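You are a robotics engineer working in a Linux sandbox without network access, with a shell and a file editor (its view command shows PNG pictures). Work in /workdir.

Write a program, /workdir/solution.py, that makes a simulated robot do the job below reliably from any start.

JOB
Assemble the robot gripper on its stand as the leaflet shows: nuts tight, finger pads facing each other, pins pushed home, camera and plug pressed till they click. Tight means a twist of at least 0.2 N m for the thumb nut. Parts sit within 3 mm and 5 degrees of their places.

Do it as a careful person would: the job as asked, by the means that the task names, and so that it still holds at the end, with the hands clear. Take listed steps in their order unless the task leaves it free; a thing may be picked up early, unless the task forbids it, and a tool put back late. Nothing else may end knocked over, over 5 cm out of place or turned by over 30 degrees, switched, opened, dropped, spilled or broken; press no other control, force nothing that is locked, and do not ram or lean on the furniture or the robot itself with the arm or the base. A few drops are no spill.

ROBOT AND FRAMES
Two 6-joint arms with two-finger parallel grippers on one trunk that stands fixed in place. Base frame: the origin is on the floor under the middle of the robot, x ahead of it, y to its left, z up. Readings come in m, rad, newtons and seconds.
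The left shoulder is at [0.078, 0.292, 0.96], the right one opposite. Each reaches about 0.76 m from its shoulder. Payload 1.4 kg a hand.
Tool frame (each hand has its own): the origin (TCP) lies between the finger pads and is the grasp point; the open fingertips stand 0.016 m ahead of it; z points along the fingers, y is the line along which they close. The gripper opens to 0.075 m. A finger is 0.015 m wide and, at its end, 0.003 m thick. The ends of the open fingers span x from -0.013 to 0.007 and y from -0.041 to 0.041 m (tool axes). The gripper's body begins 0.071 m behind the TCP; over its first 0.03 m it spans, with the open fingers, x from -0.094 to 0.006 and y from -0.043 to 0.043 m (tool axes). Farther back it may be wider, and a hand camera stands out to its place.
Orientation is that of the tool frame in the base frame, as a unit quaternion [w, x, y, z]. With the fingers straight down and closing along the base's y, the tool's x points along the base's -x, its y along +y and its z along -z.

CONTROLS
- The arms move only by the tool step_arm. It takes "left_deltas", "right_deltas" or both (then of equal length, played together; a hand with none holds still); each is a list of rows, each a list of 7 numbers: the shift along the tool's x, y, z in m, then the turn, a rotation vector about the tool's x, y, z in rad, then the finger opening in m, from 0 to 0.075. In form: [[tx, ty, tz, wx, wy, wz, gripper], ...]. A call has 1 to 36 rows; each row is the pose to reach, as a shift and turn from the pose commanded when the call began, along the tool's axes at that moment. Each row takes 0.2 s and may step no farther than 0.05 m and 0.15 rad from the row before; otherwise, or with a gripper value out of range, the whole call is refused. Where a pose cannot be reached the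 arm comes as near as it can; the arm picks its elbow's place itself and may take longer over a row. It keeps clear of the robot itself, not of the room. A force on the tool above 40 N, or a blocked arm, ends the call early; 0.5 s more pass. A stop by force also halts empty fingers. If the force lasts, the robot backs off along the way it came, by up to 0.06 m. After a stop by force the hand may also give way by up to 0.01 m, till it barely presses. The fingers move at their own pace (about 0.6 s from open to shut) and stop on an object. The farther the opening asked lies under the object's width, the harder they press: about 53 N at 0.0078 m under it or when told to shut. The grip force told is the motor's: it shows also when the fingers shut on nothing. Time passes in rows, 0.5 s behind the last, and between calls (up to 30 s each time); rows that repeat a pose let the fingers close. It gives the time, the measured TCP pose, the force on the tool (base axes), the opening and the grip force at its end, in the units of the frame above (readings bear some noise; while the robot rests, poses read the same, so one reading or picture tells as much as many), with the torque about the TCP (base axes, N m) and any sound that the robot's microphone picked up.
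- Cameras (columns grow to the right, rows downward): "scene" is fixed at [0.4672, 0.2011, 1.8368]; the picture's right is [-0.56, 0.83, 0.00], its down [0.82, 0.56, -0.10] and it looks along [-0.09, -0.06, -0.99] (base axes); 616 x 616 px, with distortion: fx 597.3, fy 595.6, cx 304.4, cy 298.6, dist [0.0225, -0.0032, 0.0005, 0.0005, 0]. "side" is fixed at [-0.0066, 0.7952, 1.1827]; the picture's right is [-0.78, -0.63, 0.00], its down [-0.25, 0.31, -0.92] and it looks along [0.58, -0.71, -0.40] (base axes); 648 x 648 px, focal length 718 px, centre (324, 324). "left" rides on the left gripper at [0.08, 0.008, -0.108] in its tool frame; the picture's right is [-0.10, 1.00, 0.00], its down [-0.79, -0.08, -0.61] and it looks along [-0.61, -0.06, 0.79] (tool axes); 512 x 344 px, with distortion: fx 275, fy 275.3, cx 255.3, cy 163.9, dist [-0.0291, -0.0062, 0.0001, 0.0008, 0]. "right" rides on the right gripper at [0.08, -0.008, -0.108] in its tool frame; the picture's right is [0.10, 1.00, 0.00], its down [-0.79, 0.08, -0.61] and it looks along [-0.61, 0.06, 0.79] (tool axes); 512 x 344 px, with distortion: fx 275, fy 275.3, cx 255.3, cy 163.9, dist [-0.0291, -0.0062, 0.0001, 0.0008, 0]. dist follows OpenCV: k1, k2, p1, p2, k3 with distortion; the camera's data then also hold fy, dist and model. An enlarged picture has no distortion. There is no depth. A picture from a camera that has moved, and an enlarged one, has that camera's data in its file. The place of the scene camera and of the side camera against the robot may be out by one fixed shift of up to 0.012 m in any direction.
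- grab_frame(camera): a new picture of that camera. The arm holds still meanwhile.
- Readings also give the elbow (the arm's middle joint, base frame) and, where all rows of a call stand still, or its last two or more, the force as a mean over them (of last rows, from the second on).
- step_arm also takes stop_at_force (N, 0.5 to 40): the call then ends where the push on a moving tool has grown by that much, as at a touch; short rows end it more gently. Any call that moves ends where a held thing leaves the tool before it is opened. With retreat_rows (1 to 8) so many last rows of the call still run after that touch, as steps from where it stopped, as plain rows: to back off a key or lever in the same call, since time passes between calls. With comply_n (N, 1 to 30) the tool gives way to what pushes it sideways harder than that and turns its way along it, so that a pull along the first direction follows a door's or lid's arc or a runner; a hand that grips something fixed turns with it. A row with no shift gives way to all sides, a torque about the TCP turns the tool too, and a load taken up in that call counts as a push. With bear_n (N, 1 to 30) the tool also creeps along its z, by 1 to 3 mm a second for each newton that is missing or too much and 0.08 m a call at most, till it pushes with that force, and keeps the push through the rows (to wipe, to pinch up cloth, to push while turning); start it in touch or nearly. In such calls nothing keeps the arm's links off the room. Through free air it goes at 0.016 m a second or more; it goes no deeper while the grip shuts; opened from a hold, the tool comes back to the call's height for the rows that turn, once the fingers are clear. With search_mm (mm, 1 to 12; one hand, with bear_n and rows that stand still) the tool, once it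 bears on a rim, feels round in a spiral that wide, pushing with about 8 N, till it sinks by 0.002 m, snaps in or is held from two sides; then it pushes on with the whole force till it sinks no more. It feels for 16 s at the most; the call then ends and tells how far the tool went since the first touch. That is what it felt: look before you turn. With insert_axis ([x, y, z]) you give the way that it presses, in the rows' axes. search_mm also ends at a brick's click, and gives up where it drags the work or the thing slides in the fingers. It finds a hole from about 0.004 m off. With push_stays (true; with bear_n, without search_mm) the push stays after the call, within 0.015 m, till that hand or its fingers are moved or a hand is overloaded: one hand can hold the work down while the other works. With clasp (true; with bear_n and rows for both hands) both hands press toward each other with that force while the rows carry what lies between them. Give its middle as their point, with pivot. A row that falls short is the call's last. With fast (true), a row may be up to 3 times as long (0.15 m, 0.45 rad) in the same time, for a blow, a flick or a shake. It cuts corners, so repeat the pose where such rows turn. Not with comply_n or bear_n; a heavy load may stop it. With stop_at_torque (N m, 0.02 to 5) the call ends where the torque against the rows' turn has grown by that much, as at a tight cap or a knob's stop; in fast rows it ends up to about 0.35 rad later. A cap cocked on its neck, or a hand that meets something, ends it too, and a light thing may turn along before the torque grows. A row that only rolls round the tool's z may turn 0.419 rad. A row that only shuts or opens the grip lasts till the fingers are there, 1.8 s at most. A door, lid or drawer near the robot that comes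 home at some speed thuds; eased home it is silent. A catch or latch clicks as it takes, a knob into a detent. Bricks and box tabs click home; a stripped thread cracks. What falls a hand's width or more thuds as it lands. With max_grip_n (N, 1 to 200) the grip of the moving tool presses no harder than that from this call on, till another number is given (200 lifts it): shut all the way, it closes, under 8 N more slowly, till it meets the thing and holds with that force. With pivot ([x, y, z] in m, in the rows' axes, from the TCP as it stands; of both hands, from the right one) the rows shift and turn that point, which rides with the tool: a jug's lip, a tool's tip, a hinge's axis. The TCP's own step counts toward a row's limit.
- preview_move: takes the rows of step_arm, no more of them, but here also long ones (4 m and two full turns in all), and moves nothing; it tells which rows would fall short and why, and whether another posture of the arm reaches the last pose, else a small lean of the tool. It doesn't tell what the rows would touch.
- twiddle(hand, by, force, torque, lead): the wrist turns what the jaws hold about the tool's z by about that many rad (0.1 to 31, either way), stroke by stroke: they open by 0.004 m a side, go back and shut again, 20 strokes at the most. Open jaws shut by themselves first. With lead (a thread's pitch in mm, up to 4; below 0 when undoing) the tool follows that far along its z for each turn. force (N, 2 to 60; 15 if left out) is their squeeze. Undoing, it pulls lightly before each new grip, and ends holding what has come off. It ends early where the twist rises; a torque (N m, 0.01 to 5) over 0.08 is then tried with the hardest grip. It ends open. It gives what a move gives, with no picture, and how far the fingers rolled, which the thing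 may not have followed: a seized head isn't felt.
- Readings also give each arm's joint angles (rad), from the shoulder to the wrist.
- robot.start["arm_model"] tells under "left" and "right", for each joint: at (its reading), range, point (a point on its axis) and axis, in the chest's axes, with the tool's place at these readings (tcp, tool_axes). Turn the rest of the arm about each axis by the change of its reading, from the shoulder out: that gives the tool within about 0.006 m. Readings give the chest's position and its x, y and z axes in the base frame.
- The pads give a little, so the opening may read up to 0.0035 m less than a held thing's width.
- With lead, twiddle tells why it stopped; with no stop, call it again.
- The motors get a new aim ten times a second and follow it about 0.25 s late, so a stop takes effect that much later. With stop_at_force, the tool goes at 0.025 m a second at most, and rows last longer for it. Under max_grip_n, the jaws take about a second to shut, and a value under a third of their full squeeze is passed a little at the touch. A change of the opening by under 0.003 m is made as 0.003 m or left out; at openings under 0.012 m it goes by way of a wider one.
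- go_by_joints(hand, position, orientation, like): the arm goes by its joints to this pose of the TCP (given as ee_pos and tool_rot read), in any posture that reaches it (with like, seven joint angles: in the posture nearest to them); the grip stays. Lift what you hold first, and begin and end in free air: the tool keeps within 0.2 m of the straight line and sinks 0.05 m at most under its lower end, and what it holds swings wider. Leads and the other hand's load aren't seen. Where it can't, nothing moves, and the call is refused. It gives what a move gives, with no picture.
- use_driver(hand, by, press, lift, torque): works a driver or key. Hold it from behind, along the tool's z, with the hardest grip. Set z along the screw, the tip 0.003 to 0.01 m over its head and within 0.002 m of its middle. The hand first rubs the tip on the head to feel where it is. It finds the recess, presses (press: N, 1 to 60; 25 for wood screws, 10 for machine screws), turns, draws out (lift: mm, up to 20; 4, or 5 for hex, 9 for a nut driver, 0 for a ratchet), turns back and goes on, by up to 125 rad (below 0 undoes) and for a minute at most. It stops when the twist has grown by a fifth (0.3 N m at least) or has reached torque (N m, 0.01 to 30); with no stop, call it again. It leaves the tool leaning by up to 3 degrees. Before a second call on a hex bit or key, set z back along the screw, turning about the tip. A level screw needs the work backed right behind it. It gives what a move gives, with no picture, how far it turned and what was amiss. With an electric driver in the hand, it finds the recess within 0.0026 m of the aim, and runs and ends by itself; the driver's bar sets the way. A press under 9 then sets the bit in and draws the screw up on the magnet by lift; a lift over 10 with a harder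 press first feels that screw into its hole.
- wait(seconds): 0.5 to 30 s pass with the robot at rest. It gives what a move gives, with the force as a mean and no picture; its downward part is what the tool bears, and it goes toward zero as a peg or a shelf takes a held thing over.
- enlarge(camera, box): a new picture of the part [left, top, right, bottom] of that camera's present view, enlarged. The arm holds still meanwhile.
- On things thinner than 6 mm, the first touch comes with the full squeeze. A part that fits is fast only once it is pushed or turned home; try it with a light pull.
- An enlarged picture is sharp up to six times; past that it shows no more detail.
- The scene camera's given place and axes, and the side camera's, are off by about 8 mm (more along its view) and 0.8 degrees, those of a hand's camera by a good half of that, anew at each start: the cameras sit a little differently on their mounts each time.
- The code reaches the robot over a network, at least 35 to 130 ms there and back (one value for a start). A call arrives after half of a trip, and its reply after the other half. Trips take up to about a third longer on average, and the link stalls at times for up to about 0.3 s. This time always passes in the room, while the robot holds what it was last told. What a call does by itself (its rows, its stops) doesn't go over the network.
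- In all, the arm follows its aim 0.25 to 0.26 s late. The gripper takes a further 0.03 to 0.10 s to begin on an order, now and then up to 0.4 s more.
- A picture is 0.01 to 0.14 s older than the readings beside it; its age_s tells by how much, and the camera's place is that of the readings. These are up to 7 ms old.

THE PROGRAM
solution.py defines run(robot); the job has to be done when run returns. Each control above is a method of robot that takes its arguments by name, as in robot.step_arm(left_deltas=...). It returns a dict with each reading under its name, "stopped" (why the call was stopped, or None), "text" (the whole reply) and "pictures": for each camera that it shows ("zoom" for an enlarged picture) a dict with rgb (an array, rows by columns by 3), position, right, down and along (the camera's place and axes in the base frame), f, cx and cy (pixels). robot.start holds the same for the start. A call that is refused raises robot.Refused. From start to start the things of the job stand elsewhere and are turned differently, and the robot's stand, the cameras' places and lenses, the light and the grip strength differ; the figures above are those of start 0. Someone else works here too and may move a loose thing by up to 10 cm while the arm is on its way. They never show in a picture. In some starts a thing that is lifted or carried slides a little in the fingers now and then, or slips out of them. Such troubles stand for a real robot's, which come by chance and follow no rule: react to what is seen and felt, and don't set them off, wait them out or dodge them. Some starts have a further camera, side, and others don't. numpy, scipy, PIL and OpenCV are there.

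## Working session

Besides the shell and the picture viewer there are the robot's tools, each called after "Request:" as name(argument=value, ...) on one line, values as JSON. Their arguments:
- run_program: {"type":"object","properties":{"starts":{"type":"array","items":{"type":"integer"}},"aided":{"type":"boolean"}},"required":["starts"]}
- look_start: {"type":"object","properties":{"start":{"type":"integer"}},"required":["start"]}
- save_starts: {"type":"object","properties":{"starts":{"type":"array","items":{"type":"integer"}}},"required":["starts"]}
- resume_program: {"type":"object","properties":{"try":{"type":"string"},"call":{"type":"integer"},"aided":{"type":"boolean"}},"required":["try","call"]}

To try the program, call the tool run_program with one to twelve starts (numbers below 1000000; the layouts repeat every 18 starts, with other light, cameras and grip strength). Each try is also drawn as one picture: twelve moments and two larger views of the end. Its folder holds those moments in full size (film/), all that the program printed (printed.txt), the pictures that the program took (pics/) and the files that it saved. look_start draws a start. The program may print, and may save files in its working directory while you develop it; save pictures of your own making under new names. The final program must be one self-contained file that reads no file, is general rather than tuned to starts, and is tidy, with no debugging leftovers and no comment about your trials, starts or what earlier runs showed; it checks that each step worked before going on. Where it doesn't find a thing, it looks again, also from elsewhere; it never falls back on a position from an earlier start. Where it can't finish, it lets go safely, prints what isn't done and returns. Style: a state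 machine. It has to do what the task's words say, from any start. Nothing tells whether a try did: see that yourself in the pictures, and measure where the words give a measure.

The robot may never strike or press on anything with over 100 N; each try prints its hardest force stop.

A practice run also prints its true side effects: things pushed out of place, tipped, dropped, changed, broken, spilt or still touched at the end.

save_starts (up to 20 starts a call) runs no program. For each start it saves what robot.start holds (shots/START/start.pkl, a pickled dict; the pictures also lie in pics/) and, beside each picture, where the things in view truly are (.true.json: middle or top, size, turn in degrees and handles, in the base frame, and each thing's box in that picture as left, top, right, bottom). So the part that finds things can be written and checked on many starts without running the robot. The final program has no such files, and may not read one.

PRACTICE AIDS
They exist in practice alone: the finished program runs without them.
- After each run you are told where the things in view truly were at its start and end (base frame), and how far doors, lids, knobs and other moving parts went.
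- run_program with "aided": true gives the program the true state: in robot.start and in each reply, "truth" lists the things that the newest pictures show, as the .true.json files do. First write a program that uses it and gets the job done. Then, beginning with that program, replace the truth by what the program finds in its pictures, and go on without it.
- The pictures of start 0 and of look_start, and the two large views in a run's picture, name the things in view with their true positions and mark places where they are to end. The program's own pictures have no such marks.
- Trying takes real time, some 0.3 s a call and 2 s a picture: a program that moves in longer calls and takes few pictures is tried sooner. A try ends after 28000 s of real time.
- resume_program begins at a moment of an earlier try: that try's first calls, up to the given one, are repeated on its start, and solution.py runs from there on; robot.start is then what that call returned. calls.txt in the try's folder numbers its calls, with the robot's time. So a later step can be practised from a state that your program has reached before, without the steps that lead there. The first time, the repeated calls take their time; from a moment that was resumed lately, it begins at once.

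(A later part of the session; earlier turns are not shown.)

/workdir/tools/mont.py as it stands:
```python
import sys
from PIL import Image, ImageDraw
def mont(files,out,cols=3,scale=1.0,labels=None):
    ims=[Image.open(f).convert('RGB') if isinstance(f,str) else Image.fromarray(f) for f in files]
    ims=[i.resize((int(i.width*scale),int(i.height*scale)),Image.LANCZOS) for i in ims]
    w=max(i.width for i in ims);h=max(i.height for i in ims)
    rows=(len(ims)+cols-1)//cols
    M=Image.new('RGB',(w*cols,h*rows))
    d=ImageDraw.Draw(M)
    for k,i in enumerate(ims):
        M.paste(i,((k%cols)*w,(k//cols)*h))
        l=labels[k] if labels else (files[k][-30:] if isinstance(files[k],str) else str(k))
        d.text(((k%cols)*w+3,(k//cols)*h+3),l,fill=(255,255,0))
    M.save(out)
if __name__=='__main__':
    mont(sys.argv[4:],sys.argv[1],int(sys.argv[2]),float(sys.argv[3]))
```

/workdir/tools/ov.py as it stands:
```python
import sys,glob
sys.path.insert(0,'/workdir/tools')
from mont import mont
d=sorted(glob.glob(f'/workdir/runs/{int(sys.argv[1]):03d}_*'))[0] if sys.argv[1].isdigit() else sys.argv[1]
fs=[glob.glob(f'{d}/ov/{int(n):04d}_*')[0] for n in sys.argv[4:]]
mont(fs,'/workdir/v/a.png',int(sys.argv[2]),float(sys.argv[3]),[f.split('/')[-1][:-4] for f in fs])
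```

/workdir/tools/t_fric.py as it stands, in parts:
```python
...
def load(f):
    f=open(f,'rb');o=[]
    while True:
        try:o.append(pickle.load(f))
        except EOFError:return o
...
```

```bash
cd /workdir; grep -E "^\[(59[0-9]|6[0-6][0-9])\|" runs/025_start0/log.txt | grep -v "servo\|STATE" | sed 's/  */ /g' | cut -c1-150 | sed -n '8,200p' | grep -v "mv l 1 " | head -75; ls runs/025_start0/pics | sed -n '1,3p'
```

```text
[596|22] fit#16 left finger14 sup 0.64 like 0.80 shown 313 sur 2 z2.1 d [ 0.2 -0.3 -0.5 -0. -0. 0.1] sd 0.5 0.4
[597|23] mv l 3 [-0.2 0.2 -0.3 -0. -0. -0.1 0. ] F [0.83, -0.01, -0.02] M [0.0, -0.03, -0.01] o 16.9 53.0 
[598|25] mv l 5 [-29.3 0.3 -30.5 0. -0.4 -0. 0. ] F [3.9, 0.8, -1.8] M [0.0, 0.04, -0.02] o 16.9 52.8 
[599|25] examine padded finger 0.63 sur 7 0.67 [ 0.3 -0. 0.3 0. 0.6 -0.1]
[600|26] fit#17 left finger14 sup 0.74 like 0.92 shown 219 sur 0 z1.5 d [ 0. -0.1 0.1 -0.1 0.2 0.1] sd 6.0 4.0
[600|27] route 4 1.1
[601|33] mv l 21 [ 106.8 -288.3 -249.6 65. -1.6 75.7 0. ] F [3.3, -1.1, 1.9] M [0.0, 0.08, -0.02] o 16.8 53.0 
[602|34] examine padded finger 0.64 sur 1 0.69 [ 1.9 -0.1 0.2 -0.1 -1.4 -0. ]
[603|35] fit#18 left finger14 sup 0.74 like 0.83 shown 190 sur 0 z1.5 d [ 1.1 -0.1 0. -0.1 -1. -0.1] sd 6.0 4.0
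[604|36] fit#19 left finger13 sup 0.76 like 0.55 shown 143 sur 0 z3.4 d [-0.2 -0.1 0.2 0. 0. 0.2] sd 1.0 0.6
[605|37] mv l 2 [11.3 -0.2 3. -0.5 -2.1 -0.7 0. ] F [8.1, -2.6, 0.8] M [0.1, 0.01, 0.01] o 16.8 53.1 
[606|37] fit#20 left finger13 sup 0.79 like 0.38 shown 140 sur 3 z2.7 d [-0.3 1.3 1.3 0.2 0. 0.3] sd 0.7 0.5
[606|37] fit#21 left body2 sup 0.78 like 0.88 shown 96 sur 0 z2.7 d [-0.1 0. 0.2 -0. -0. -0. ] sd 0.6 0.2
[607|38] fit#22 left finger14 sup 0.78 like 0.88 shown 103 sur 0 z2.0 d [-0.1 -0. -0.1 -0. -0. 0.1] sd 0.8 0.8
[607|38] fit#23 left body2 sup 0.70 like 0.76 shown 98 sur 1 z2.7 d [ 0. -0.1 0. -0. -0. -0. ] sd 0.5 0.2
[612|42] fit#24 left finger14 sup 0.76 like 0.88 shown 105 sur 0 z2.0 d [-0.1 0. 0.1 0. 0.2 -0. ] sd 0.6 0.7
[613|42] fit#25 left body2 sup 0.73 like 0.99 shown 88 sur 1 z2.6 d [ 0. -0.2 -0. -0. 0. -0. ] sd 0.5 0.2
[616|44] fit#26 left finger14 sup 0.78 like 0.88 shown 126 sur 0 z2.0 d [-0.1 0.1 0. 0. 0.1 0. ] sd 0.6 0.6
[617|45] fit#27 left body2 sup 0.64 like 0.89 shown 92 sur 1 z2.6 d [ 0. 0.2 -0.1 -0. 0. 0. ] sd 0.5 0.2
[618|48] mv l 6 [ 7.5 -0.8 8.9 0. 0.1 -0. 0. ] F [2.0, 0.3, 3.9] M [0.13, 0.05, 0.0] o 16.8 52.8 
[619|50] at 0 [-0.5 0.2 18. -0.3 0.3 0.2]
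[620|53] mv l 6 [-8.5 2.5 -2.9 -0.6 -0.8 0.4 0. ] F [-0.5, 0.8, 2.1] M [0.08, 0.06, -0.01] o 16.8 52.9 
[620|53] at 1 [-2.9 0. 18.8 -0.6 0.4 0.1]
[621|57] mv l 6 [ 2.6 2.3 -9.3 -0.8 -0.5 0.4 0. ] F [2.2, -1.5, 0.7] M [0.02, 0.05, -0.01] o 16.9 54.0 
[621|57] at 2 [-0.4 -2.3 18.9 -0.5 0.8 0.1]
[622|60] mv l 6 [-3.1 -2.3 9.8 0.8 0.5 -0.4 0. ] F [-1.7, 1.6, 0.9] M [0.0, -0.01, 0.02] o 16.9 53.2 
[622|60] at 3 [-4.6 -1. 18.7 -0.5 0.5 0.2]
[623|63] mv l 6 [ 3.8 2.1 -10.3 -0.8 -0.5 0.4 0. ] F [5.2, -1.0, 1.9] M [0.04, 0.06, 0.0] o 16.9 53.1 
[623|63] at 4 [-0.2 -3.1 19.4 -0.7 0.9 0.3]
[624|68] mv l 6 [-4.3 -2.2 10.9 0.8 0.5 -0.4 0. ] F [-7.5, 3.0, -1.5] M [-0.02, -0.04, -0.05] o 16.9 52.7 
[624|68] at 5 [-5.6 0.3 18.2 -0.5 0.6 -0.1]
[625|71] mv l 6 [ 5. 2. -11.3 -0.8 -0.5 0.4 0. ] F [0.2, -1.2, 0.6] M [0.05, -0.01, 0.03] o 16.8 52.7 
[627|73] examine padded finger 0.73 sur 0 0.81 [ 10.2 -0. -1.1 -0.1 -14.2 -0. ]
[628|73] fit#28 left finger14 sup 0.82 like 1.00 shown 94 sur 0 z1.5 d [ 0.3 0.1 -0. 0. -0.4 0.1] sd 6.1 4.0
[629|74] fit#29 left finger13 sup 0.84 like 0.39 shown 136 sur 0 z2.7 d [-0.2 0.1 0.1 -0. 0. 0.1] sd 0.8 0.5
[629|74] fit#30 left body2 sup 0.82 like 0.89 shown 84 sur 0 z2.7 d [-0.2 -0. 0.1 -0. 0. -0. ] sd 0.5 0.2
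[629|74] fit#31 left finger14 sup 0.82 like 1.00 shown 93 sur 0 z1.7 d [-0.4 -0. -0. -0. 0.2 0. ] sd 2.4 2.3
[629|74] fit#32 left body2 sup 0.83 like 0.89 shown 84 sur 0 z2.7 d [-0.1 -0. 0.1 -0. -0. -0. ] sd 0.4 0.2
[630|75] mv l 3 [ 2.2 2.5 -13.6 -1.3 -15. 1.1 0. ] F [-5.2, -1.4, -1.3] M [0.06, -0.04, 0.04] o 16.8 52.7 
[632|77] fit#33 left finger14 sup 0.55 like 1.00 shown 69 sur 0 z1.8 d [-0. -0.1 0. -0.1 0.1 0.1] sd 1.8 1.8
[634|78] fit#34 left finger14 sup 0.50 like 1.00 shown 124 sur 1 z1.8 d [ 0.4 -0.4 -0. -0.3 -0.2 0.1] sd 1.7 1.7
[637|82] mv l 6 [14.4 1.2 7.2 0. 0.1 -0.6 0. ] F [1.2, 0.1, 2.0] M [0.08, 0.07, 0.04] o 16.8 52.8 
[638|83] at 0 [-0.1 0.2 15.7 -0. 0.1 0. ]
[639|86] mv l 4 [ 6.6 -1. 11.9 0.6 -0.9 0.5 0. ] F [-1.7, 0.4, 0.6] M [0.0, 0.04, 0.02] o 16.8 52.9 
[639|86] at [-4.2 -1.1 4.1 -0.3 0.9 -0.1]
[640|87] at 3 [-4.5 -1.2 0.7 -0.6 1.1 -0.2]
[641|89] at 5 [-4.5 2. -3.7 0.3 0.6 -0.5]
[642|90] at 8 [-4.1 1.7 -4.4 0.2 0.4 -0.7]
[643|93] mv l 4 [-29.6 5.3 0.5 -0.1 -5.8 3.5 0. ] F [-2.8, 1.0, -0.5] M [-0.06, -0.08, -0.06] o 16.8 53.1 
[645|95] fit#35 left finger13 sup 0.64 like 0.78 shown 179 sur 1 z1.6 d [ 0.3 0.6 -0. 0.1 -0. -0.1] sd 0.9 0.4
[645|95] fit#36 left body2 sup 0.16 like 0.77 shown 160 sur 0 z1.6 d [-0.1 -0. -0. -0. 0. -0. ] sd 0.5 0.2
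[645|95] at [-6.3 3.1 -1.5 0.4 1. -0.7]
[646|96] mv l 3 [-7.9 -1.7 5.2 0.8 -1.7 0.8 47.8] F [1.17, -0.12, -0.65] M [0.02, -0.01, 0.02] o 47.8 0.1 
[647|97] mv l 6 [ -3.7 2.7 -43.9 -0.6 -0.3 0.3 47.8] F [-1.1, -0.3, -1.3] M [0.01, -0.06, 0.0] o 47.8 0.0 
[648|98] fit#37 left finger13 sup 0.72 like 0.59 shown 181 sur 1 z2.4 d [-0.2 0.4 -0.5 0.1 -0. 0.2] sd 0.8 0.4
[648|98] fit#38 left body2 sup 0.75 like 0.97 shown 129 sur 0 z2.4 d [-0.3 0.1 0. 0. 0. 0. ] sd 0.6 0.2
[649|98] fit#39 left finger14 sup 0.57 like 0.00 shown 55 sur 1 z2.2 d [-0. 0.3 -0.3 -0.4 0. -0.1] sd 2.6 1.1
[649|98] seat [0. 0. 0. 0. 0. 0.] 2.5
[649|99] route 3 0.5
[650|100] mv l 12 [-37.1 -21.1 12.9 -37.5 33. -49.5 75. ] F [-5.1, 2.4, -2.0] M [0.0, -0.06, -0.08] o 74.8 0.1 
[652|102] fit#40 left finger13 sup 0.63 like 0.84 shown 259 sur 3 z3.0 d [-0.4 0.2 -0.3 -0.1 -0.4 0. ] sd 0.9 0.4
[653|102] fit#41 left nut11 sup 0.55 like 0.65 shown 192 sur 4 z5.4 d [ 0.6 -0.4 0.2 -0. 0.2 -0.1] sd 0.8 0.8
[654|103] fit#42 left body2 sup 0.64 like 0.54 shown 610 sur 13 z2.7 d [ 0.7 -0. 0.4 0.1 -0.1 0. ] sd 0.5 0.2
[654|103] fit#43 left bracket1 sup 0.83 like 1.00 shown 82 sur 2 z2.7 d [ 0. 0.3 -0. 0.1 -0. 0.1] sd 0.4 0.2
[655|103] fit#44 left finger14 sup 0.11 like 0.30 shown 196 sur 1 z2.8 d [ 0.1 0. -2.5 -0.2 0.2 0. ] sd 2.6 1.1
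[655|103] seat [0. 0. 0. 0. 0. 0.] 2.5
[655|103] route 2 0.3
[656|104] mv l 9 [-13.7 -15.2 8.8 -20.5 1.5 -56.4 75. ] F [-7.0, 5.0, -3.5] M [-0.05, -0.01, -0.03] o 74.8 0.0 
[658|106] fit#45 left finger13 sup 0.40 like 0.74 shown 228 sur 0 z3.3 d [-0.2 -0.1 -0.3 0.1 -0.1 0.1] sd 0.9 0.4
[659|106] fit#46 left nut11 sup 0.74 like 0.95 shown 134 sur 0 z5.8 d [ 0.2 -0.1 -0.2 -0.1 -0.1 -0. ] sd 0.9 0.7
[660|107] fit#47 left nut10 sup 0.74 like 0.85 shown 135 sur 2 z5.4 d [-0.5 0. 0.3 -0.1 -0.3 -0. ] sd 0.9 0.9
[661|107] fit#48 left body2 sup 0.60 like 0.68 shown 664 sur 3 z2.8 d [ 0.3 0.1 -0.1 0.1 0. -0. ] sd 0.5 0.2
[661|107] fit#49 left bracket1 sup 0.73 like 1.00 shown 62 sur 0 z2.8 d [ 0. 0.1 -0. 0. 0. -0. ] sd 0.4 0.2
[662|108] fit#50 left finger14 sup 0.13 like 0.53 shown 258 sur 1 z2.7 d [ 0.1 0. 1.8 0. 0.2 -0.1] sd 2.6 1.0
[662|108] seat [0. 0. 0. 0. 0. 0.] 2.5
1000_zoom.json
1000_zoom.png
1002_right.json
```

```bash
cd /workdir; python3 tools/ov.py 25 3 0.9 17 18 28 34 39 44 50 48 35
```

```text
(no output)
```

View /workdir/v/a.png

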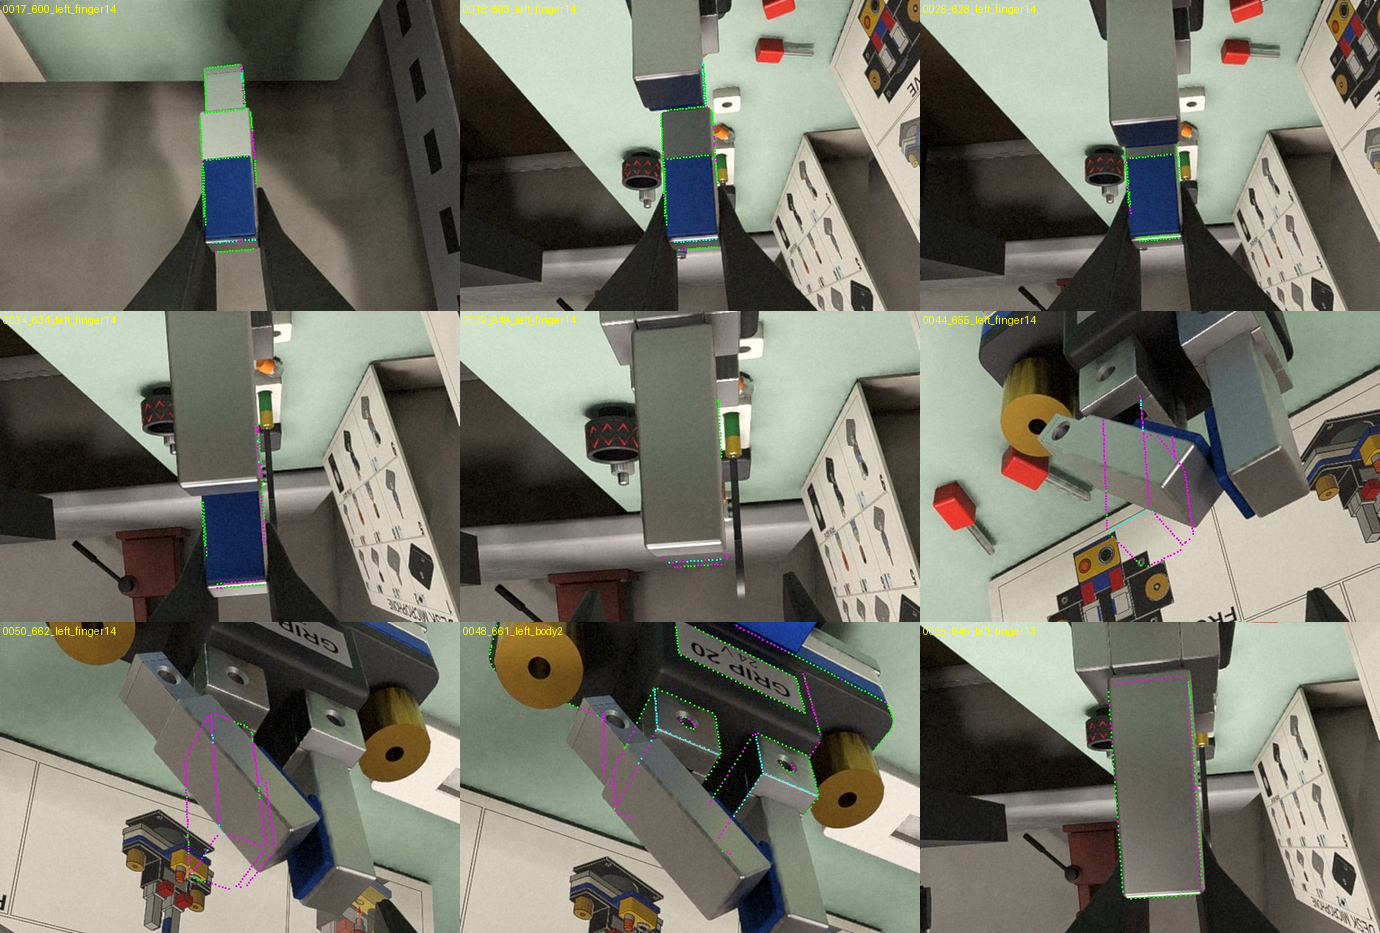

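```bash
cd /workdir; grep -E "mv |route" runs/025_start0/log.txt | tail -9 | sed 's/  */ /g' | cut -c1-420; python3 - <<'E'
import pickle,numpy as np
np.set_printoptions(precision=2,suppress=True,linewidth=200,sign=' ')
f=open('runs/025_start0/moves.pkl','rb');M=[]
while True:
    try:M.append(pickle.load(f))
    except EOFError:break
for m in M[-6:]: print(m['call'],m['hand'],m['before'][1],'aim',m['aims'][-1],'q',m['q'],'sag',m['sag'])
m=M[-4] if M[-4]['call']==1204 else [m for m in M if m['call']==1204][0]
print(m['aims'][::2])
s=pickle.load(open('shots/0/start.pkl','rb'));print(s['arm_model']['left']['range'],s['arm_model']['right']['range'])
E
```

```text
[1188|684] route 3 0.6
[1189|687] mv l 16 [ 425.7 -221.3 -166.2 20.3 -7.5 40.2 75. ] F [-1.3, 1.6, -0.1] M [0.02, 0.01, 0.01] o 74.9 0.1 left hand out of reach, approached as far as the arm can: row 14 (row 14: the arm would meet the other arm; short by 0.037 m and 0.052 rad)
[1204|702] mv l 30 [ 188.2 488.7 -169.9 -33.8 6.8 -108.3 75. ] F [-1.6, 6.3, -4.1] M [-0.14, -0.03, -0.06] o 74.9 0.0 left hand out of reach, approached as far as the arm can: row 2 (row 2: joint 4 at its end (1 is at the shoulder); short by 0.009 m and 0.0 rad)
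[1205|703] mv r 10 [129.2 1.5 -8.1 4.4 3.5 74.2 75. ] F [-0.5, 0.6, -0.8] M [-0.05, 0.02, -0.03] o 74.5 0.1 right hand out of reach, approached as far as the arm can: row 3 (row 3: the arm would meet the other arm; short by 0.01 m and 0.087 rad)
[1205|703] route 2 0.5
[1206|705] mv r 18 [-149.3 -104.8 98.6 4.5 -14.7 41.6 75. ] F [-0.6, -0.1, 1.6] M [-0.04, -0.07, 0.05] o 74.5 0.1 right hand out of reach, approached as far as the arm can: row 11 (row 11: the arm would meet the other arm; short by 0.018 m and 0.122 rad)
[1216|720] route 2 0.4
[1217|721] mv r 22 [270.1 455.4 29.9 -20.8 -6.3 -36.3 75. ] F [0.4, 1.6, -0.5] M [0.02, 0.03, 0.0] o 74.5 0.0 right hand out of reach, approached as far as the arm can: row 9 (row 9: joint 1 at its end (1 is at the shoulder); short by 0.025 m and 0.105 rad)
[1218|723] route 2 1.0
1185 left [-0.21  0.17  1.78  0.99  1.57  0.04] aim [ 0.13  0.7   1.01  1.13  1.76  0.61] q [ 0.12  0.69  1.02  1.12  1.76  0.6 ] sag [ 0.    0.   -0.01  0.01 -0.   -0.  ]
1189 left [ 0.12  0.7   1.02  1.12  1.76  0.6 ] aim [ 1.27  0.73  0.93  1.14  1.97  0.93] q [ 1.19  0.81  0.66  1.34  1.95  0.91] sag [ 0.01 -0.   -0.    0.01 -0.01  0.  ]
1204 left [ 1.19  0.82  0.65  1.35  1.95  0.91] aim [-0.99 -0.67  2.21  1.44  1.58  0.72] q [ 1.17  0.8   0.46  1.53  1.92  0.9 ] sag [ 0.06 -0.06  0.06 -0.06  0.01  0.02]
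1205 right [ 1.06 -0.61  2.15  1.51  1.58 -0.69] aim [-0.27 -0.57  2.13  1.51  1.56 -0.72] q [ 0.75 -0.6   2.15  1.5   1.57 -0.7 ] sag [-0.02  0.02 -0.02  0.01 -0.01 -0.02]
1206 right [ 0.75 -0.6   2.15  1.5   1.57 -0.7 ] aim [-0.31 -0.03  2.09  0.74  1.53 -0.02] q [ 1.33 -0.38  2.14  1.2   1.56 -0.43] sag [-0.06  0.02 -0.02  0.01 -0.01 -0.01]
1217 right [ 1.33 -0.38  2.14  1.2   1.56 -0.43] aim [ 1.22  0.59  1.76  0.34  1.85  0.73] q [ 3.02 -0.5   2.08  1.43  1.52  0.17] sag [-0.06  0.06 -0.05 -0.06 -0.03  0.06]
[[ 1.25  0.63  0.84  1.3   1.93  0.93]
 [ 1.25  0.4   1.09  1.33  1.87  0.93]
 [ 1.25  0.16  1.34  1.35  1.8   0.88]
 [ 1.25 -0.08  1.59  1.38  1.74  0.83]
 [ 1.25 -0.31  1.84  1.4   1.68  0.78]
 [ 1.25 -0.55  2.09  1.43  1.61  0.74]
 [ 1.11 -0.67  2.21  1.44  1.58  0.72]
 [ 0.85 -0.67  2.21  1.44  1.58  0.72]
 [ 0.59 -0.67  2.21  1.44  1.58  0.72]
 [ 0.32 -0.67  2.21  1.44  1.58  0.72]
 [ 0.06 -0.67  2.21  1.44  1.58  0.72]
 [-0.2  -0.67  2.21  1.44  1.58  0.72]
 [-0.47 -0.67  2.21  1.44  1.58  0.72]
 [-0.73 -0.67  2.21  1.44  1.58  0.72]
 [-0.99 -0.67  2.21  1.44  1.58  0.72]]
[[-2.58309, 3.01942], [-1.53589, 2.05949], [0.0, 0.0], [0.03491, 3.05433], [-1.53589, 1.53589], [0.03491, 3.10669], [-2.05949, 2.05949]] [[-2.58309, 3.01942], [-1.53589, 2.05949], [0.0, 0.0], [0.03491, 3.05433], [-1.53589, 1.53589], [0.03491, 3.10669], [-2.05949, 2.05949]]
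```

```bash
cd /workdir; ls; wc -l src/*.py; ls tools; cat tools/build.sh
```

```text
__pycache__
data
exp.py
pics
runs
shots
solution.py
src
start0
tools
v
    76 src/a_geo.py
    72 src/b_kin.py
   182 src/c_model.py
   245 src/d_pic.py
   125 src/e_parts.py
   159 src/f_belief.py
   169 src/g_fit.py
   236 src/h_hand.py
   120 src/i_room.py
   263 src/j_world.py
   246 src/k_plan.py
    38 src/l_steps.py
   541 src/m_job.py
   105 src/z_dev.py
  2577 total
ba.py
ba5.py
build.sh
cal1.py
cal2.py
cal3.py
carve.py
dev.py
dims0.py
e1.py
e2.py
e3.py
e4.py
ed.py
explore_base.py
fing.py
fing2.py
lay.py
lg.sh
mont.py
ov.py
sh.sh
show_z.py
t_col.py
t_col2.py
t_dims.py
t_find.py
t_fric.py
t_kin.py
t_kin2.py
t_over.py
t_plan.py
t_rec.py
#!/bin/bash
cd /workdir
if [ "$1" = final ]; then cat src/[a-y]_*.py > solution.py; else cat src/[a-z]_*.py > solution.py; fi
python3 -m py_compile solution.py && wc -l solution.py
```

```bash
cd /workdir; cat src/a_geo.py src/b_kin.py src/h_hand.py
```

```text
import functools
import math

import cv2
import numpy as np
from scipy import ndimage
from scipy.spatial import ConvexHull
from scipy.spatial.transform import Rotation

MM = 0.001
DEG = math.pi / 180
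EX, EY, EZ = np.eye(3)


# ---------------------------------------------------------------- poses (4 x 4 matrices)

def unit(v):
    v = np.asarray(v, float)
    return v / (np.linalg.norm(v) + 1e-12)


def rot(v):
    return cv2.Rodrigues(np.asarray(v, float).reshape(3, 1))[0]


def rotvec(R):
    return Rotation.from_matrix(R[:3, :3]).as_rotvec()


def angle(R):
    return math.acos(min(1.0, max(-1.0, (R[0, 0] + R[1, 1] + R[2, 2] - 1) / 2)))


def pose(p=(0, 0, 0), R=None):
    T = np.eye(4)
    T[:3, 3] = p
    if R is not None:
        T[:3, :3] = R
    return T


def turned(v, about=(0, 0, 0)):
    """The motion that turns by the rotation vector v about a point."""
    R = rot(v)
    return pose(np.asarray(about, float) - R @ np.asarray(about, float), R)


def inv(T):
    return pose(-T[:3, :3].T @ T[:3, 3], T[:3, :3].T)


def apply(T, X):
    return np.asarray(X, float) @ T[:3, :3].T + T[:3, 3]


def between(A, B, s):
    """The pose a share s of the way from A to B."""
    return pose(A[:3, 3] + s * (B[:3, 3] - A[:3, 3]), A[:3, :3] @ rot(s * rotvec(A[:3, :3].T @ B[:3, :3])))


def wrap(a):
    return (a + math.pi) % (2 * math.pi) - math.pi


def heading(v):
    return math.atan2(v[1], v[0])


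def quat(T):
    x, y, z, w = Rotation.from_matrix(T[:3, :3]).as_quat()
    return [float(w), float(x), float(y), float(z)]


def hand_down(yaw, lean=(0, 0)):
    """Tool axes with the fingers down and the camera trailing the heading `yaw`, then leant by a level rotation vector."""
    return rot([lean[0], lean[1], 0]) @ rot(EZ * yaw) @ np.diag([-1.0, 1.0, -1.0])


# ---------------------------------------------------------------- kinematics

class Kinematics:
    """Closed-form kinematics of one arm, with its sizes taken from the robot's arm model."""

    JOINTS = [0, 1, 3, 4, 5, 6]

    def __init__(self, model, chest):
        P = np.array(model["point"]) + chest
        A = np.array(model["axis"])
        at = np.array(model["at"])
        tool = np.array(model["tool_axes"]).T
        self.range = np.array(model["range"])[self.JOINTS]
        self.foot = P[0]
        self.side = float(np.sign(A[0][2]))
        self.shoulder = (np.hypot(*(P[1] - P[0])[:2]), P[1][2])
        self.upper = np.linalg.norm(P[3] - P[1])
        self.fore = np.linalg.norm(P[4] - P[3])
        out = np.array([math.cos(self.side * at[0]), math.sin(self.side * at[0]), 0])
        self.crook = at[1] + at[3] - math.atan2((P[4] - P[3]) @ out, (P[4] - P[3])[2])
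        wrist = P[5] + A[5] * ((P[6] - P[5]) @ A[5])
        self.link = np.linalg.norm(wrist - P[4])
        self.reach = tool.T @ (np.array(model["tcp"]) + chest - wrist)

    def frames(self, q):
        """Shoulder, elbow, wrist pitch point, wrist centre and tool pose for joint angles."""
        q0, q1, q2, q3, q4, q5 = np.moveaxis(np.asarray(q, float)[..., None], -2, 0)
        c, s = np.cos(self.side * q0), np.sin(self.side * q0)
        out, across = EX * c + EY * s, EY * c - EX * s

        def way(a):
            return out * np.sin(a) + EZ * np.cos(a)

        shoulder = np.array([*self.foot[:2], self.shoulder[1]]) + out * self.shoulder[0]
        elbow = shoulder + self.upper * way(q1)
        pitch = elbow + self.fore * way(q1 + q2 - self.crook)
        link, x = way(q1 + q2 + q3), way(q1 + q2 + q3 + math.pi / 2)
        wrist = pitch + self.link * link
        z = link * np.sin(q4) + self.side * across * np.cos(q4)
        y = across * np.sin(q4) - self.side * link * np.cos(q4)
        c, s = np.cos(self.side * q5), np.sin(self.side * q5)
        T = np.zeros(z.shape[:-1] + (4, 4))
        T[..., :3, :3] = np.stack([c * x + s * y, c * y - s * x, z], -1)
        T[..., :3, 3], T[..., 3, 3] = wrist + T[..., :3, :3] @ self.reach, 1
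        return shoulder, elbow, pitch, wrist, T

    def jacobian(self, q):
        """How the tool moves in its own frame with each joint."""
        T, *others = self.frames(q + 1e-5 * np.eye(7, 6, -1))[-1]
        return np.array([difference(T, other) for other in others]).T * 1e5

    def solve(self, T, offsets=0.0):
        """Joint angles for tool poses, and how far inside its limits the arm stays (rad; below 0: out of reach)."""
        R = T[..., :3, :3]
        wrist = T[..., :3, 3] - R @ self.reach - [*self.foot[:2], self.shoulder[1]]
        az = np.arctan2(wrist[..., 1], wrist[..., 0])
        c, s = np.cos(az), np.sin(az)
        total = np.arctan2(R[..., 0, 2] * c + R[..., 1, 2] * s, R[..., 2, 2]) % (2 * math.pi)
        q4 = np.arccos(np.clip(self.side * (R[..., 1, 2] * c - R[..., 0, 2] * s), -1, 1))
        r = np.hypot(wrist[..., 0], wrist[..., 1]) - self.shoulder[0] - self.link * np.sin(total)
        h = wrist[..., 2] - self.link * np.cos(total)
        k = (r * r + h * h - self.upper ** 2 - self.fore ** 2) / (2 * self.upper * self.fore)
        bend = np.arccos(np.clip(k, -1, 1))
        q1 = np.arctan2(r, h) - np.arctan2(self.fore * np.sin(bend), self.upper + self.fore * np.cos(bend))
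        q2 = bend + self.crook
        x = np.stack([c * np.cos(total), s * np.cos(total), -np.sin(total)], -1)
        q5 = self.side * np.arctan2(-(x * R[..., 1]).sum(-1), (x * R[..., 0]).sum(-1))
        q = np.stack([self.side * az, q1, q2, total - q1 - q2, q4, q5], -1) - offsets
        room = np.minimum(q - self.range[:, 0], self.range[:, 1] - q).min(-1)
        return q, np.minimum(room, np.where(k < 1, bend - 0.2, 0.8 - k))


# ---------------------------------------------------------------- the hands

OPEN = 0.075
TIP = 14.4
JAW_LEVELS = np.array([(TIP, -4.0, 2.8), (-0.8, -16.6, 5.3), (-13.9, -25, 7.5), (-30.6, -35.6, 14.5),
                       (-45, -90, 20.5), (-70, -94, 25)])
PLAY = spread(0.45, 0.09)
FRICTION = np.array([2.2, 7, 3, 3, 3.5, 2.8]) * 1e-3
STIFFNESS = np.array([80, 80, 80, 10, 10, 10.0])


def jaw_corners(z):
    """The corners (mm) of a shut jaw's section at the tool's z."""
    far, thick = (np.interp(-z, -JAW_LEVELS[:, 0], JAW_LEVELS[:, k]) for k in (1, 2))
    return np.array([(far, 0, z), (6.6, 0, z), (6.6, thick, z), (far, thick, z)])


def round_about(corners, step):
    """Points every `step` or so along a closed outline."""
    return np.vstack([np.linspace(a, b, int(np.linalg.norm(b - a) / step) + 1, endpoint=False)
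                      for a, b in zip(corners, np.roll(corners, -1, 0))])


def block(x, y, z):
    return np.array([(a, b, c) for a in x for b in y for c in z], float)


class Gripper:
    """The gripper in its tool frame: as balls to keep clear with, as solids that hide things, and as an outline."""

    def __init__(self):
        levels = [(TIP, 3.5), (10, 4), (6, 4), (1, 5), (-4, 5), (-9, 5), (-14, 5), (-20, 6), (-26, 6), (-32, 7),
                  (-38, 8), (-45, 9), (-54, 11), (-63, 11)]
        self.jaw = np.vstack([round_about(jaw_corners(z), step) for z, step in levels]) * MM
        plate = np.vstack([round_about(block((-90, 3), (-44, 44), [z])[[0, 1, 3, 2]], 13) for z in (-74, -94)])
        floor = block(np.linspace(-77, -10, 6), np.linspace(-31, 31, 6), [-74])
        more = [(-44, 0, z, 32) for z in (-115, -140, -166)] + [(x, 0, -116, 12) for x in (5, 25, 45, 65)]
        more += [(90, 0, -120, 24), (-1, 56, -80, 12), (-1, -56, -80, 12)]
        self.body = np.vstack([np.c_[plate, np.full(len(plate), 5)], np.c_[floor, np.full(len(floor), 5)], more]) * MM

    def balls(self, opening):
        jaw = np.c_[self.jaw + EY * opening / 2, np.zeros(len(self.jaw))]
        return np.vstack([jaw, jaw * [1, -1, 1, 1], self.body])

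    @staticmethod
    @functools.lru_cache(64)
    def solids(opening):
        pieces = [block((-94, 8), (-65, 65), (-64, -100)), block((-76, -12), (-32, 32), (-100, -200)),
                  block((0, 105), (-20, 20), (-125, -140))]
        for levels in ((TIP, -0.8, -13.9), (-13.9, -30.6), (-30.6, -45, -70)):
            corners = np.vstack([jaw_corners(z) for z in levels]) + EY * opening / 2 / MM
            pieces += [corners, corners * [1, -1, 1]]
        return [(N, far + MM, middle, radius + 2 * MM) for N, far, middle, radius in (hull(p * MM) for p in pieces)]

    @staticmethod
    @functools.lru_cache(8)
    def outline(opening):
        shape = Shape()
        for side in (np.array([1, 1, 1]), np.array([1, -1, 1])):
            inner = (np.array([(-35.6, 0, -30.6), (-16.6, 0, -0.8), (-4.2, 0, 13.2), (6.2, 0, 13.2)])
                     + EY * opening / 2 / MM) * side
            outer = (np.array([(6.5, 2.8, 13.6), (6.8, 7.5, -13.9), (7.1, 22.4, -50)]) + EY * opening / 2 / MM) * side
            for a, b in zip(inner, inner[1:]):
                shape.line(a, b, EX - EZ, -EY * side + EZ - EX)
            for a, b in zip(outer, outer[1:]):
                shape.line(a, b, EX - EZ, EY * side)
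        return shape


GRIPPER = Gripper()


class Mishap(Exception):
    """A move did not go as it should."""


class Hand:
    """One arm. It is told where its tool should truly be, and makes up for the errors that the belief knows of."""

    def __init__(self, robot, name, belief):
        model = robot.start["arm_model"][name]
        self.robot, self.name = robot, name
        self.side = 1 if name == "left" else -1
        self.kinematics = Kinematics(model, np.array(robot.start["chest position"]))
        A = adjoint(pose(self.kinematics.foot))
        self.base = Frame(belief, None, pose(), A @ spread([15, 15, 10], 1.2) @ A.T)
        self.joints = Joints(belief, self.base, self.kinematics)
        self.play = Frame(belief, self.joints, pose(), PLAY)
        self.tool = Frame(belief, self.play, pose(), spread([0.7, 0.7, 2], 0.2))
        self.told = pose(robot.start[name + "_ee_pos"], np.array(model["tool_axes"]).T)
        self.mount = inv(self.told) @ Picture(robot.start["pictures"][name]).told
        self.camera = Frame(belief, self.tool, self.mount, spread([2.6, 2.8, 5.4], 0.35))
        self.joints.read(self.kinematics.solve(self.told)[0])
        self.reply, self.asked, self.held, self.moves = robot.start, OPEN, None, 0
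        self.aim, self.sag, self.lag = self.q, np.zeros(6), np.zeros(6)

    @property
    def q(self):
        return self.joints.q

    @property
    def opening(self):
        return self.reply[self.name + "_opening"]

    @property
    def force(self):
        return np.array(self.reply.get(self.name + "_mean force", self.reply[self.name + "_wrist_force"]))

    def read(self, told):
        """Take a new reading of the tool's pose."""
        way = np.linalg.norm(difference(self.told, told) * [1, 1, 1, 0.2, 0.2, 0.2])
        self.play.fade(math.exp(-way / 0.08), PLAY)
        self.told = told
        self.joints.read(self.kinematics.solve(told)[0])

    def take(self, reply):
        w, *xyz = reply[self.name + "_tool_rot"]
        self.reply = reply
        self.moves += 1
        self.read(pose(reply[self.name + "_ee_pos"], Rotation.from_quat([*xyz, w]).as_matrix()))
        return reply

    def reach(self, T):
        """For many tool poses: roughly the joint readings there, and the room left within the arm's limits."""
        return self.kinematics.solve(inv(self.base.T) @ T, self.joints.errors[:6])

    def readings_for(self, T):
        """The joint readings at which the tool truly is at T."""
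        true = q = self.kinematics.solve(inv(self.base.T) @ T @ inv(self.play.local @ self.tool.local))[0]
        for _ in range(3):
            q = true - self.joints.terms(q, self.joints.lag_at(q)) @ self.joints.errors
        return q

    def balls(self, q, opening, load=None, at=None):
        """For many joint readings: the middles and the radii of balls that cover the forearm, the hand and a load."""
        _, elbow, pitch, wrist, T = self.kinematics.frames(q + self.joints.errors[:6])
        T = T if at is None else inv(self.base.T) @ at
        local = GRIPPER.balls(opening)
        if load is not None:
            local = np.vstack([local, np.c_[load, np.zeros(len(load))]])
        motor = np.cross(wrist - pitch, np.cross(EZ, (pitch - self.kinematics.foot) * [1, 1, 0]))
        motor /= np.linalg.norm(motor, axis=-1, keepdims=True)
        arm = [elbow + (pitch - elbow) * s for s in np.linspace(0, 1, 6)] + [wrist + motor * s for s in (-0.065, 0.04)]
        middles = np.concatenate([local[:, :3] @ T[:, :3, :3].transpose(0, 2, 1) + T[:, None, :3, 3], np.stack(arm, 1)], 1)
        return apply(self.base.T, middles), np.concatenate([local[:, 3], [0.05] * 6, [0.038] * 2])

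    def solids(self):
        """What the arm hides, in the room's frame."""
        middles, radii = self.balls(self.q[None], self.opening)
        cube = block(*[(-1, 1)] * 3)
        pieces = [np.vstack([middles[0, k] + 0.85 * radii[k] * cube for k in ends]) for ends in ((-8, -3), (-3, -2, -1))]
        return [hull(piece) for piece in pieces] + moved(GRIPPER.solids(self.opening), self.tool.T)

    def send(self, aims, openings, **options):
        """Give the motors a row of aims (joint angles), with more between them where a step is too long."""
        rows, last = [], self.aim
        for aim, opening in zip(aims, np.broadcast_to(openings, len(aims))):
            d = difference(*self.kinematics.frames(np.array([last, aim]))[-1])
            count = int(max(np.linalg.norm(d[:3]) / 0.046, np.linalg.norm(d[3:]) / 0.14)) + 1
            rows += [(q, float(np.clip(opening, 0, OPEN))) for q in np.linspace(last, aim, count + 1)[1:]]
            last = aim
        for k in range(0, len(rows), 36):
            part, openings = zip(*rows[k:k + 36])
            deltas = inv(self.kinematics.frames(self.aim)[-1]) @ self.kinematics.frames(np.array(part))[-1]
            deltas = [[*map(float, D[:3, 3]), *map(float, rotvec(D)), o] for D, o in zip(deltas, openings)]
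            reply = self.robot.step_arm(**{self.name + "_deltas": deltas}, **options)
            for aim in [] if reply["stopped"] else part[:-1]:
                self.joints.pass_by(aim - self.sag - self.lag)
            self.aim, self.asked = part[-1], openings[-1]
            if self.take(reply)["stopped"]:
                self.aim = self.q
                break
        if self.held and self.asked == 0 and self.opening < 3 * MM:
            raise Mishap(f"the {self.held.kind.name} has left the hand")
        if self.reply["stopped"] and not options:
            raise Mishap(self.reply["stopped"])
        return self.reply

    def pushing(self, force, point):
        """The wrench in the tool's frame for a force at a point of the room."""
        force, point = force @ self.tool.T[:3, :3], apply(inv(self.tool.T), point)
        return np.concatenate([force, np.cross(point, force)])

    def give(self, wrench):
        """How far the aim must lie beyond the joints for the tool to exert a force and torque (tool frame)."""
        return self.kinematics.jacobian(self.q).T @ wrench / STIFFNESS

    def follow(self, postures, openings=None, push=None, **options):
        """Go through joint readings that lie a row apart, aiming off by the sag and the friction.

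        In touch with something, `push` is the wrench to exert, or one for each row. Else the sag is learnt anew.
        """
        aims, begin, last = [], self.q, self.q
        self.lag = (self.aim - self.q - self.sag).clip(-FRICTION, FRICTION)
        for q, wrench in zip(postures, np.broadcast_to(0 if push is None else push, (len(postures), 6))):
            self.lag, last = (self.lag + 4 * (q - last)).clip(-FRICTION, FRICTION), q
            aims.append(q + self.sag + self.lag + (self.give(wrench) if wrench.any() else 0))
        reply = self.send(aims, self.asked if openings is None else openings, **options)
        if push is None and not reply["stopped"]:
            share = 0.4 + 0.6 * ramp(np.abs(postures[-1] - begin).max(), 0.03, 0.2)
            self.sag = (self.sag + share * (postures[-1] - self.q)).clip(-0.06, 0.06)
        return reply

    def spaced(self, corners, step=0.04):
        """Postures a row apart along straight lines in the joints' space."""
        out = []
        for a, b in zip(corners, corners[1:]):
            T = self.kinematics.frames(np.linspace(a, b, 9))[-1]
            size = np.array([difference(A, B) for A, B in zip(T, T[1:])]).reshape(8, 2, 3)
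            count = int(8 * (np.linalg.norm(size, axis=2) / [step, 3.3 * step]).max()) + 1
            out.append(np.linspace(a, b, count + 1)[1:])
        return np.vstack(out)

    def line(self, *goals, step=0.02):
        """Postures that take the tool along straight lines through some poses."""
        poses = []
        for A, B in zip((self.tool.T,) + goals, goals):
            d = difference(A, B)
            count = int(max(np.linalg.norm(d[:3]) / step, np.linalg.norm(d[3:]) / 0.12)) + 1
            poses += [between(A, B, (k + 1) / count) for k in range(count)]
        return np.array([self.readings_for(T) for T in poses])

    def go(self, *goals, step=0.02, opening=None, **options):
        return self.follow(self.line(*goals, step=step), opening, **options)

    def grip(self, opening, **options):
        return self.follow(np.array([self.q] * 3), opening, **options)

    def folded(self, swing):
        return np.array([swing, -0.6, 2.15, 1.5, math.pi / 2, 0.7 * self.side])

    @property
    def parking(self):
        return self.folded(-1.05 * self.side)
```

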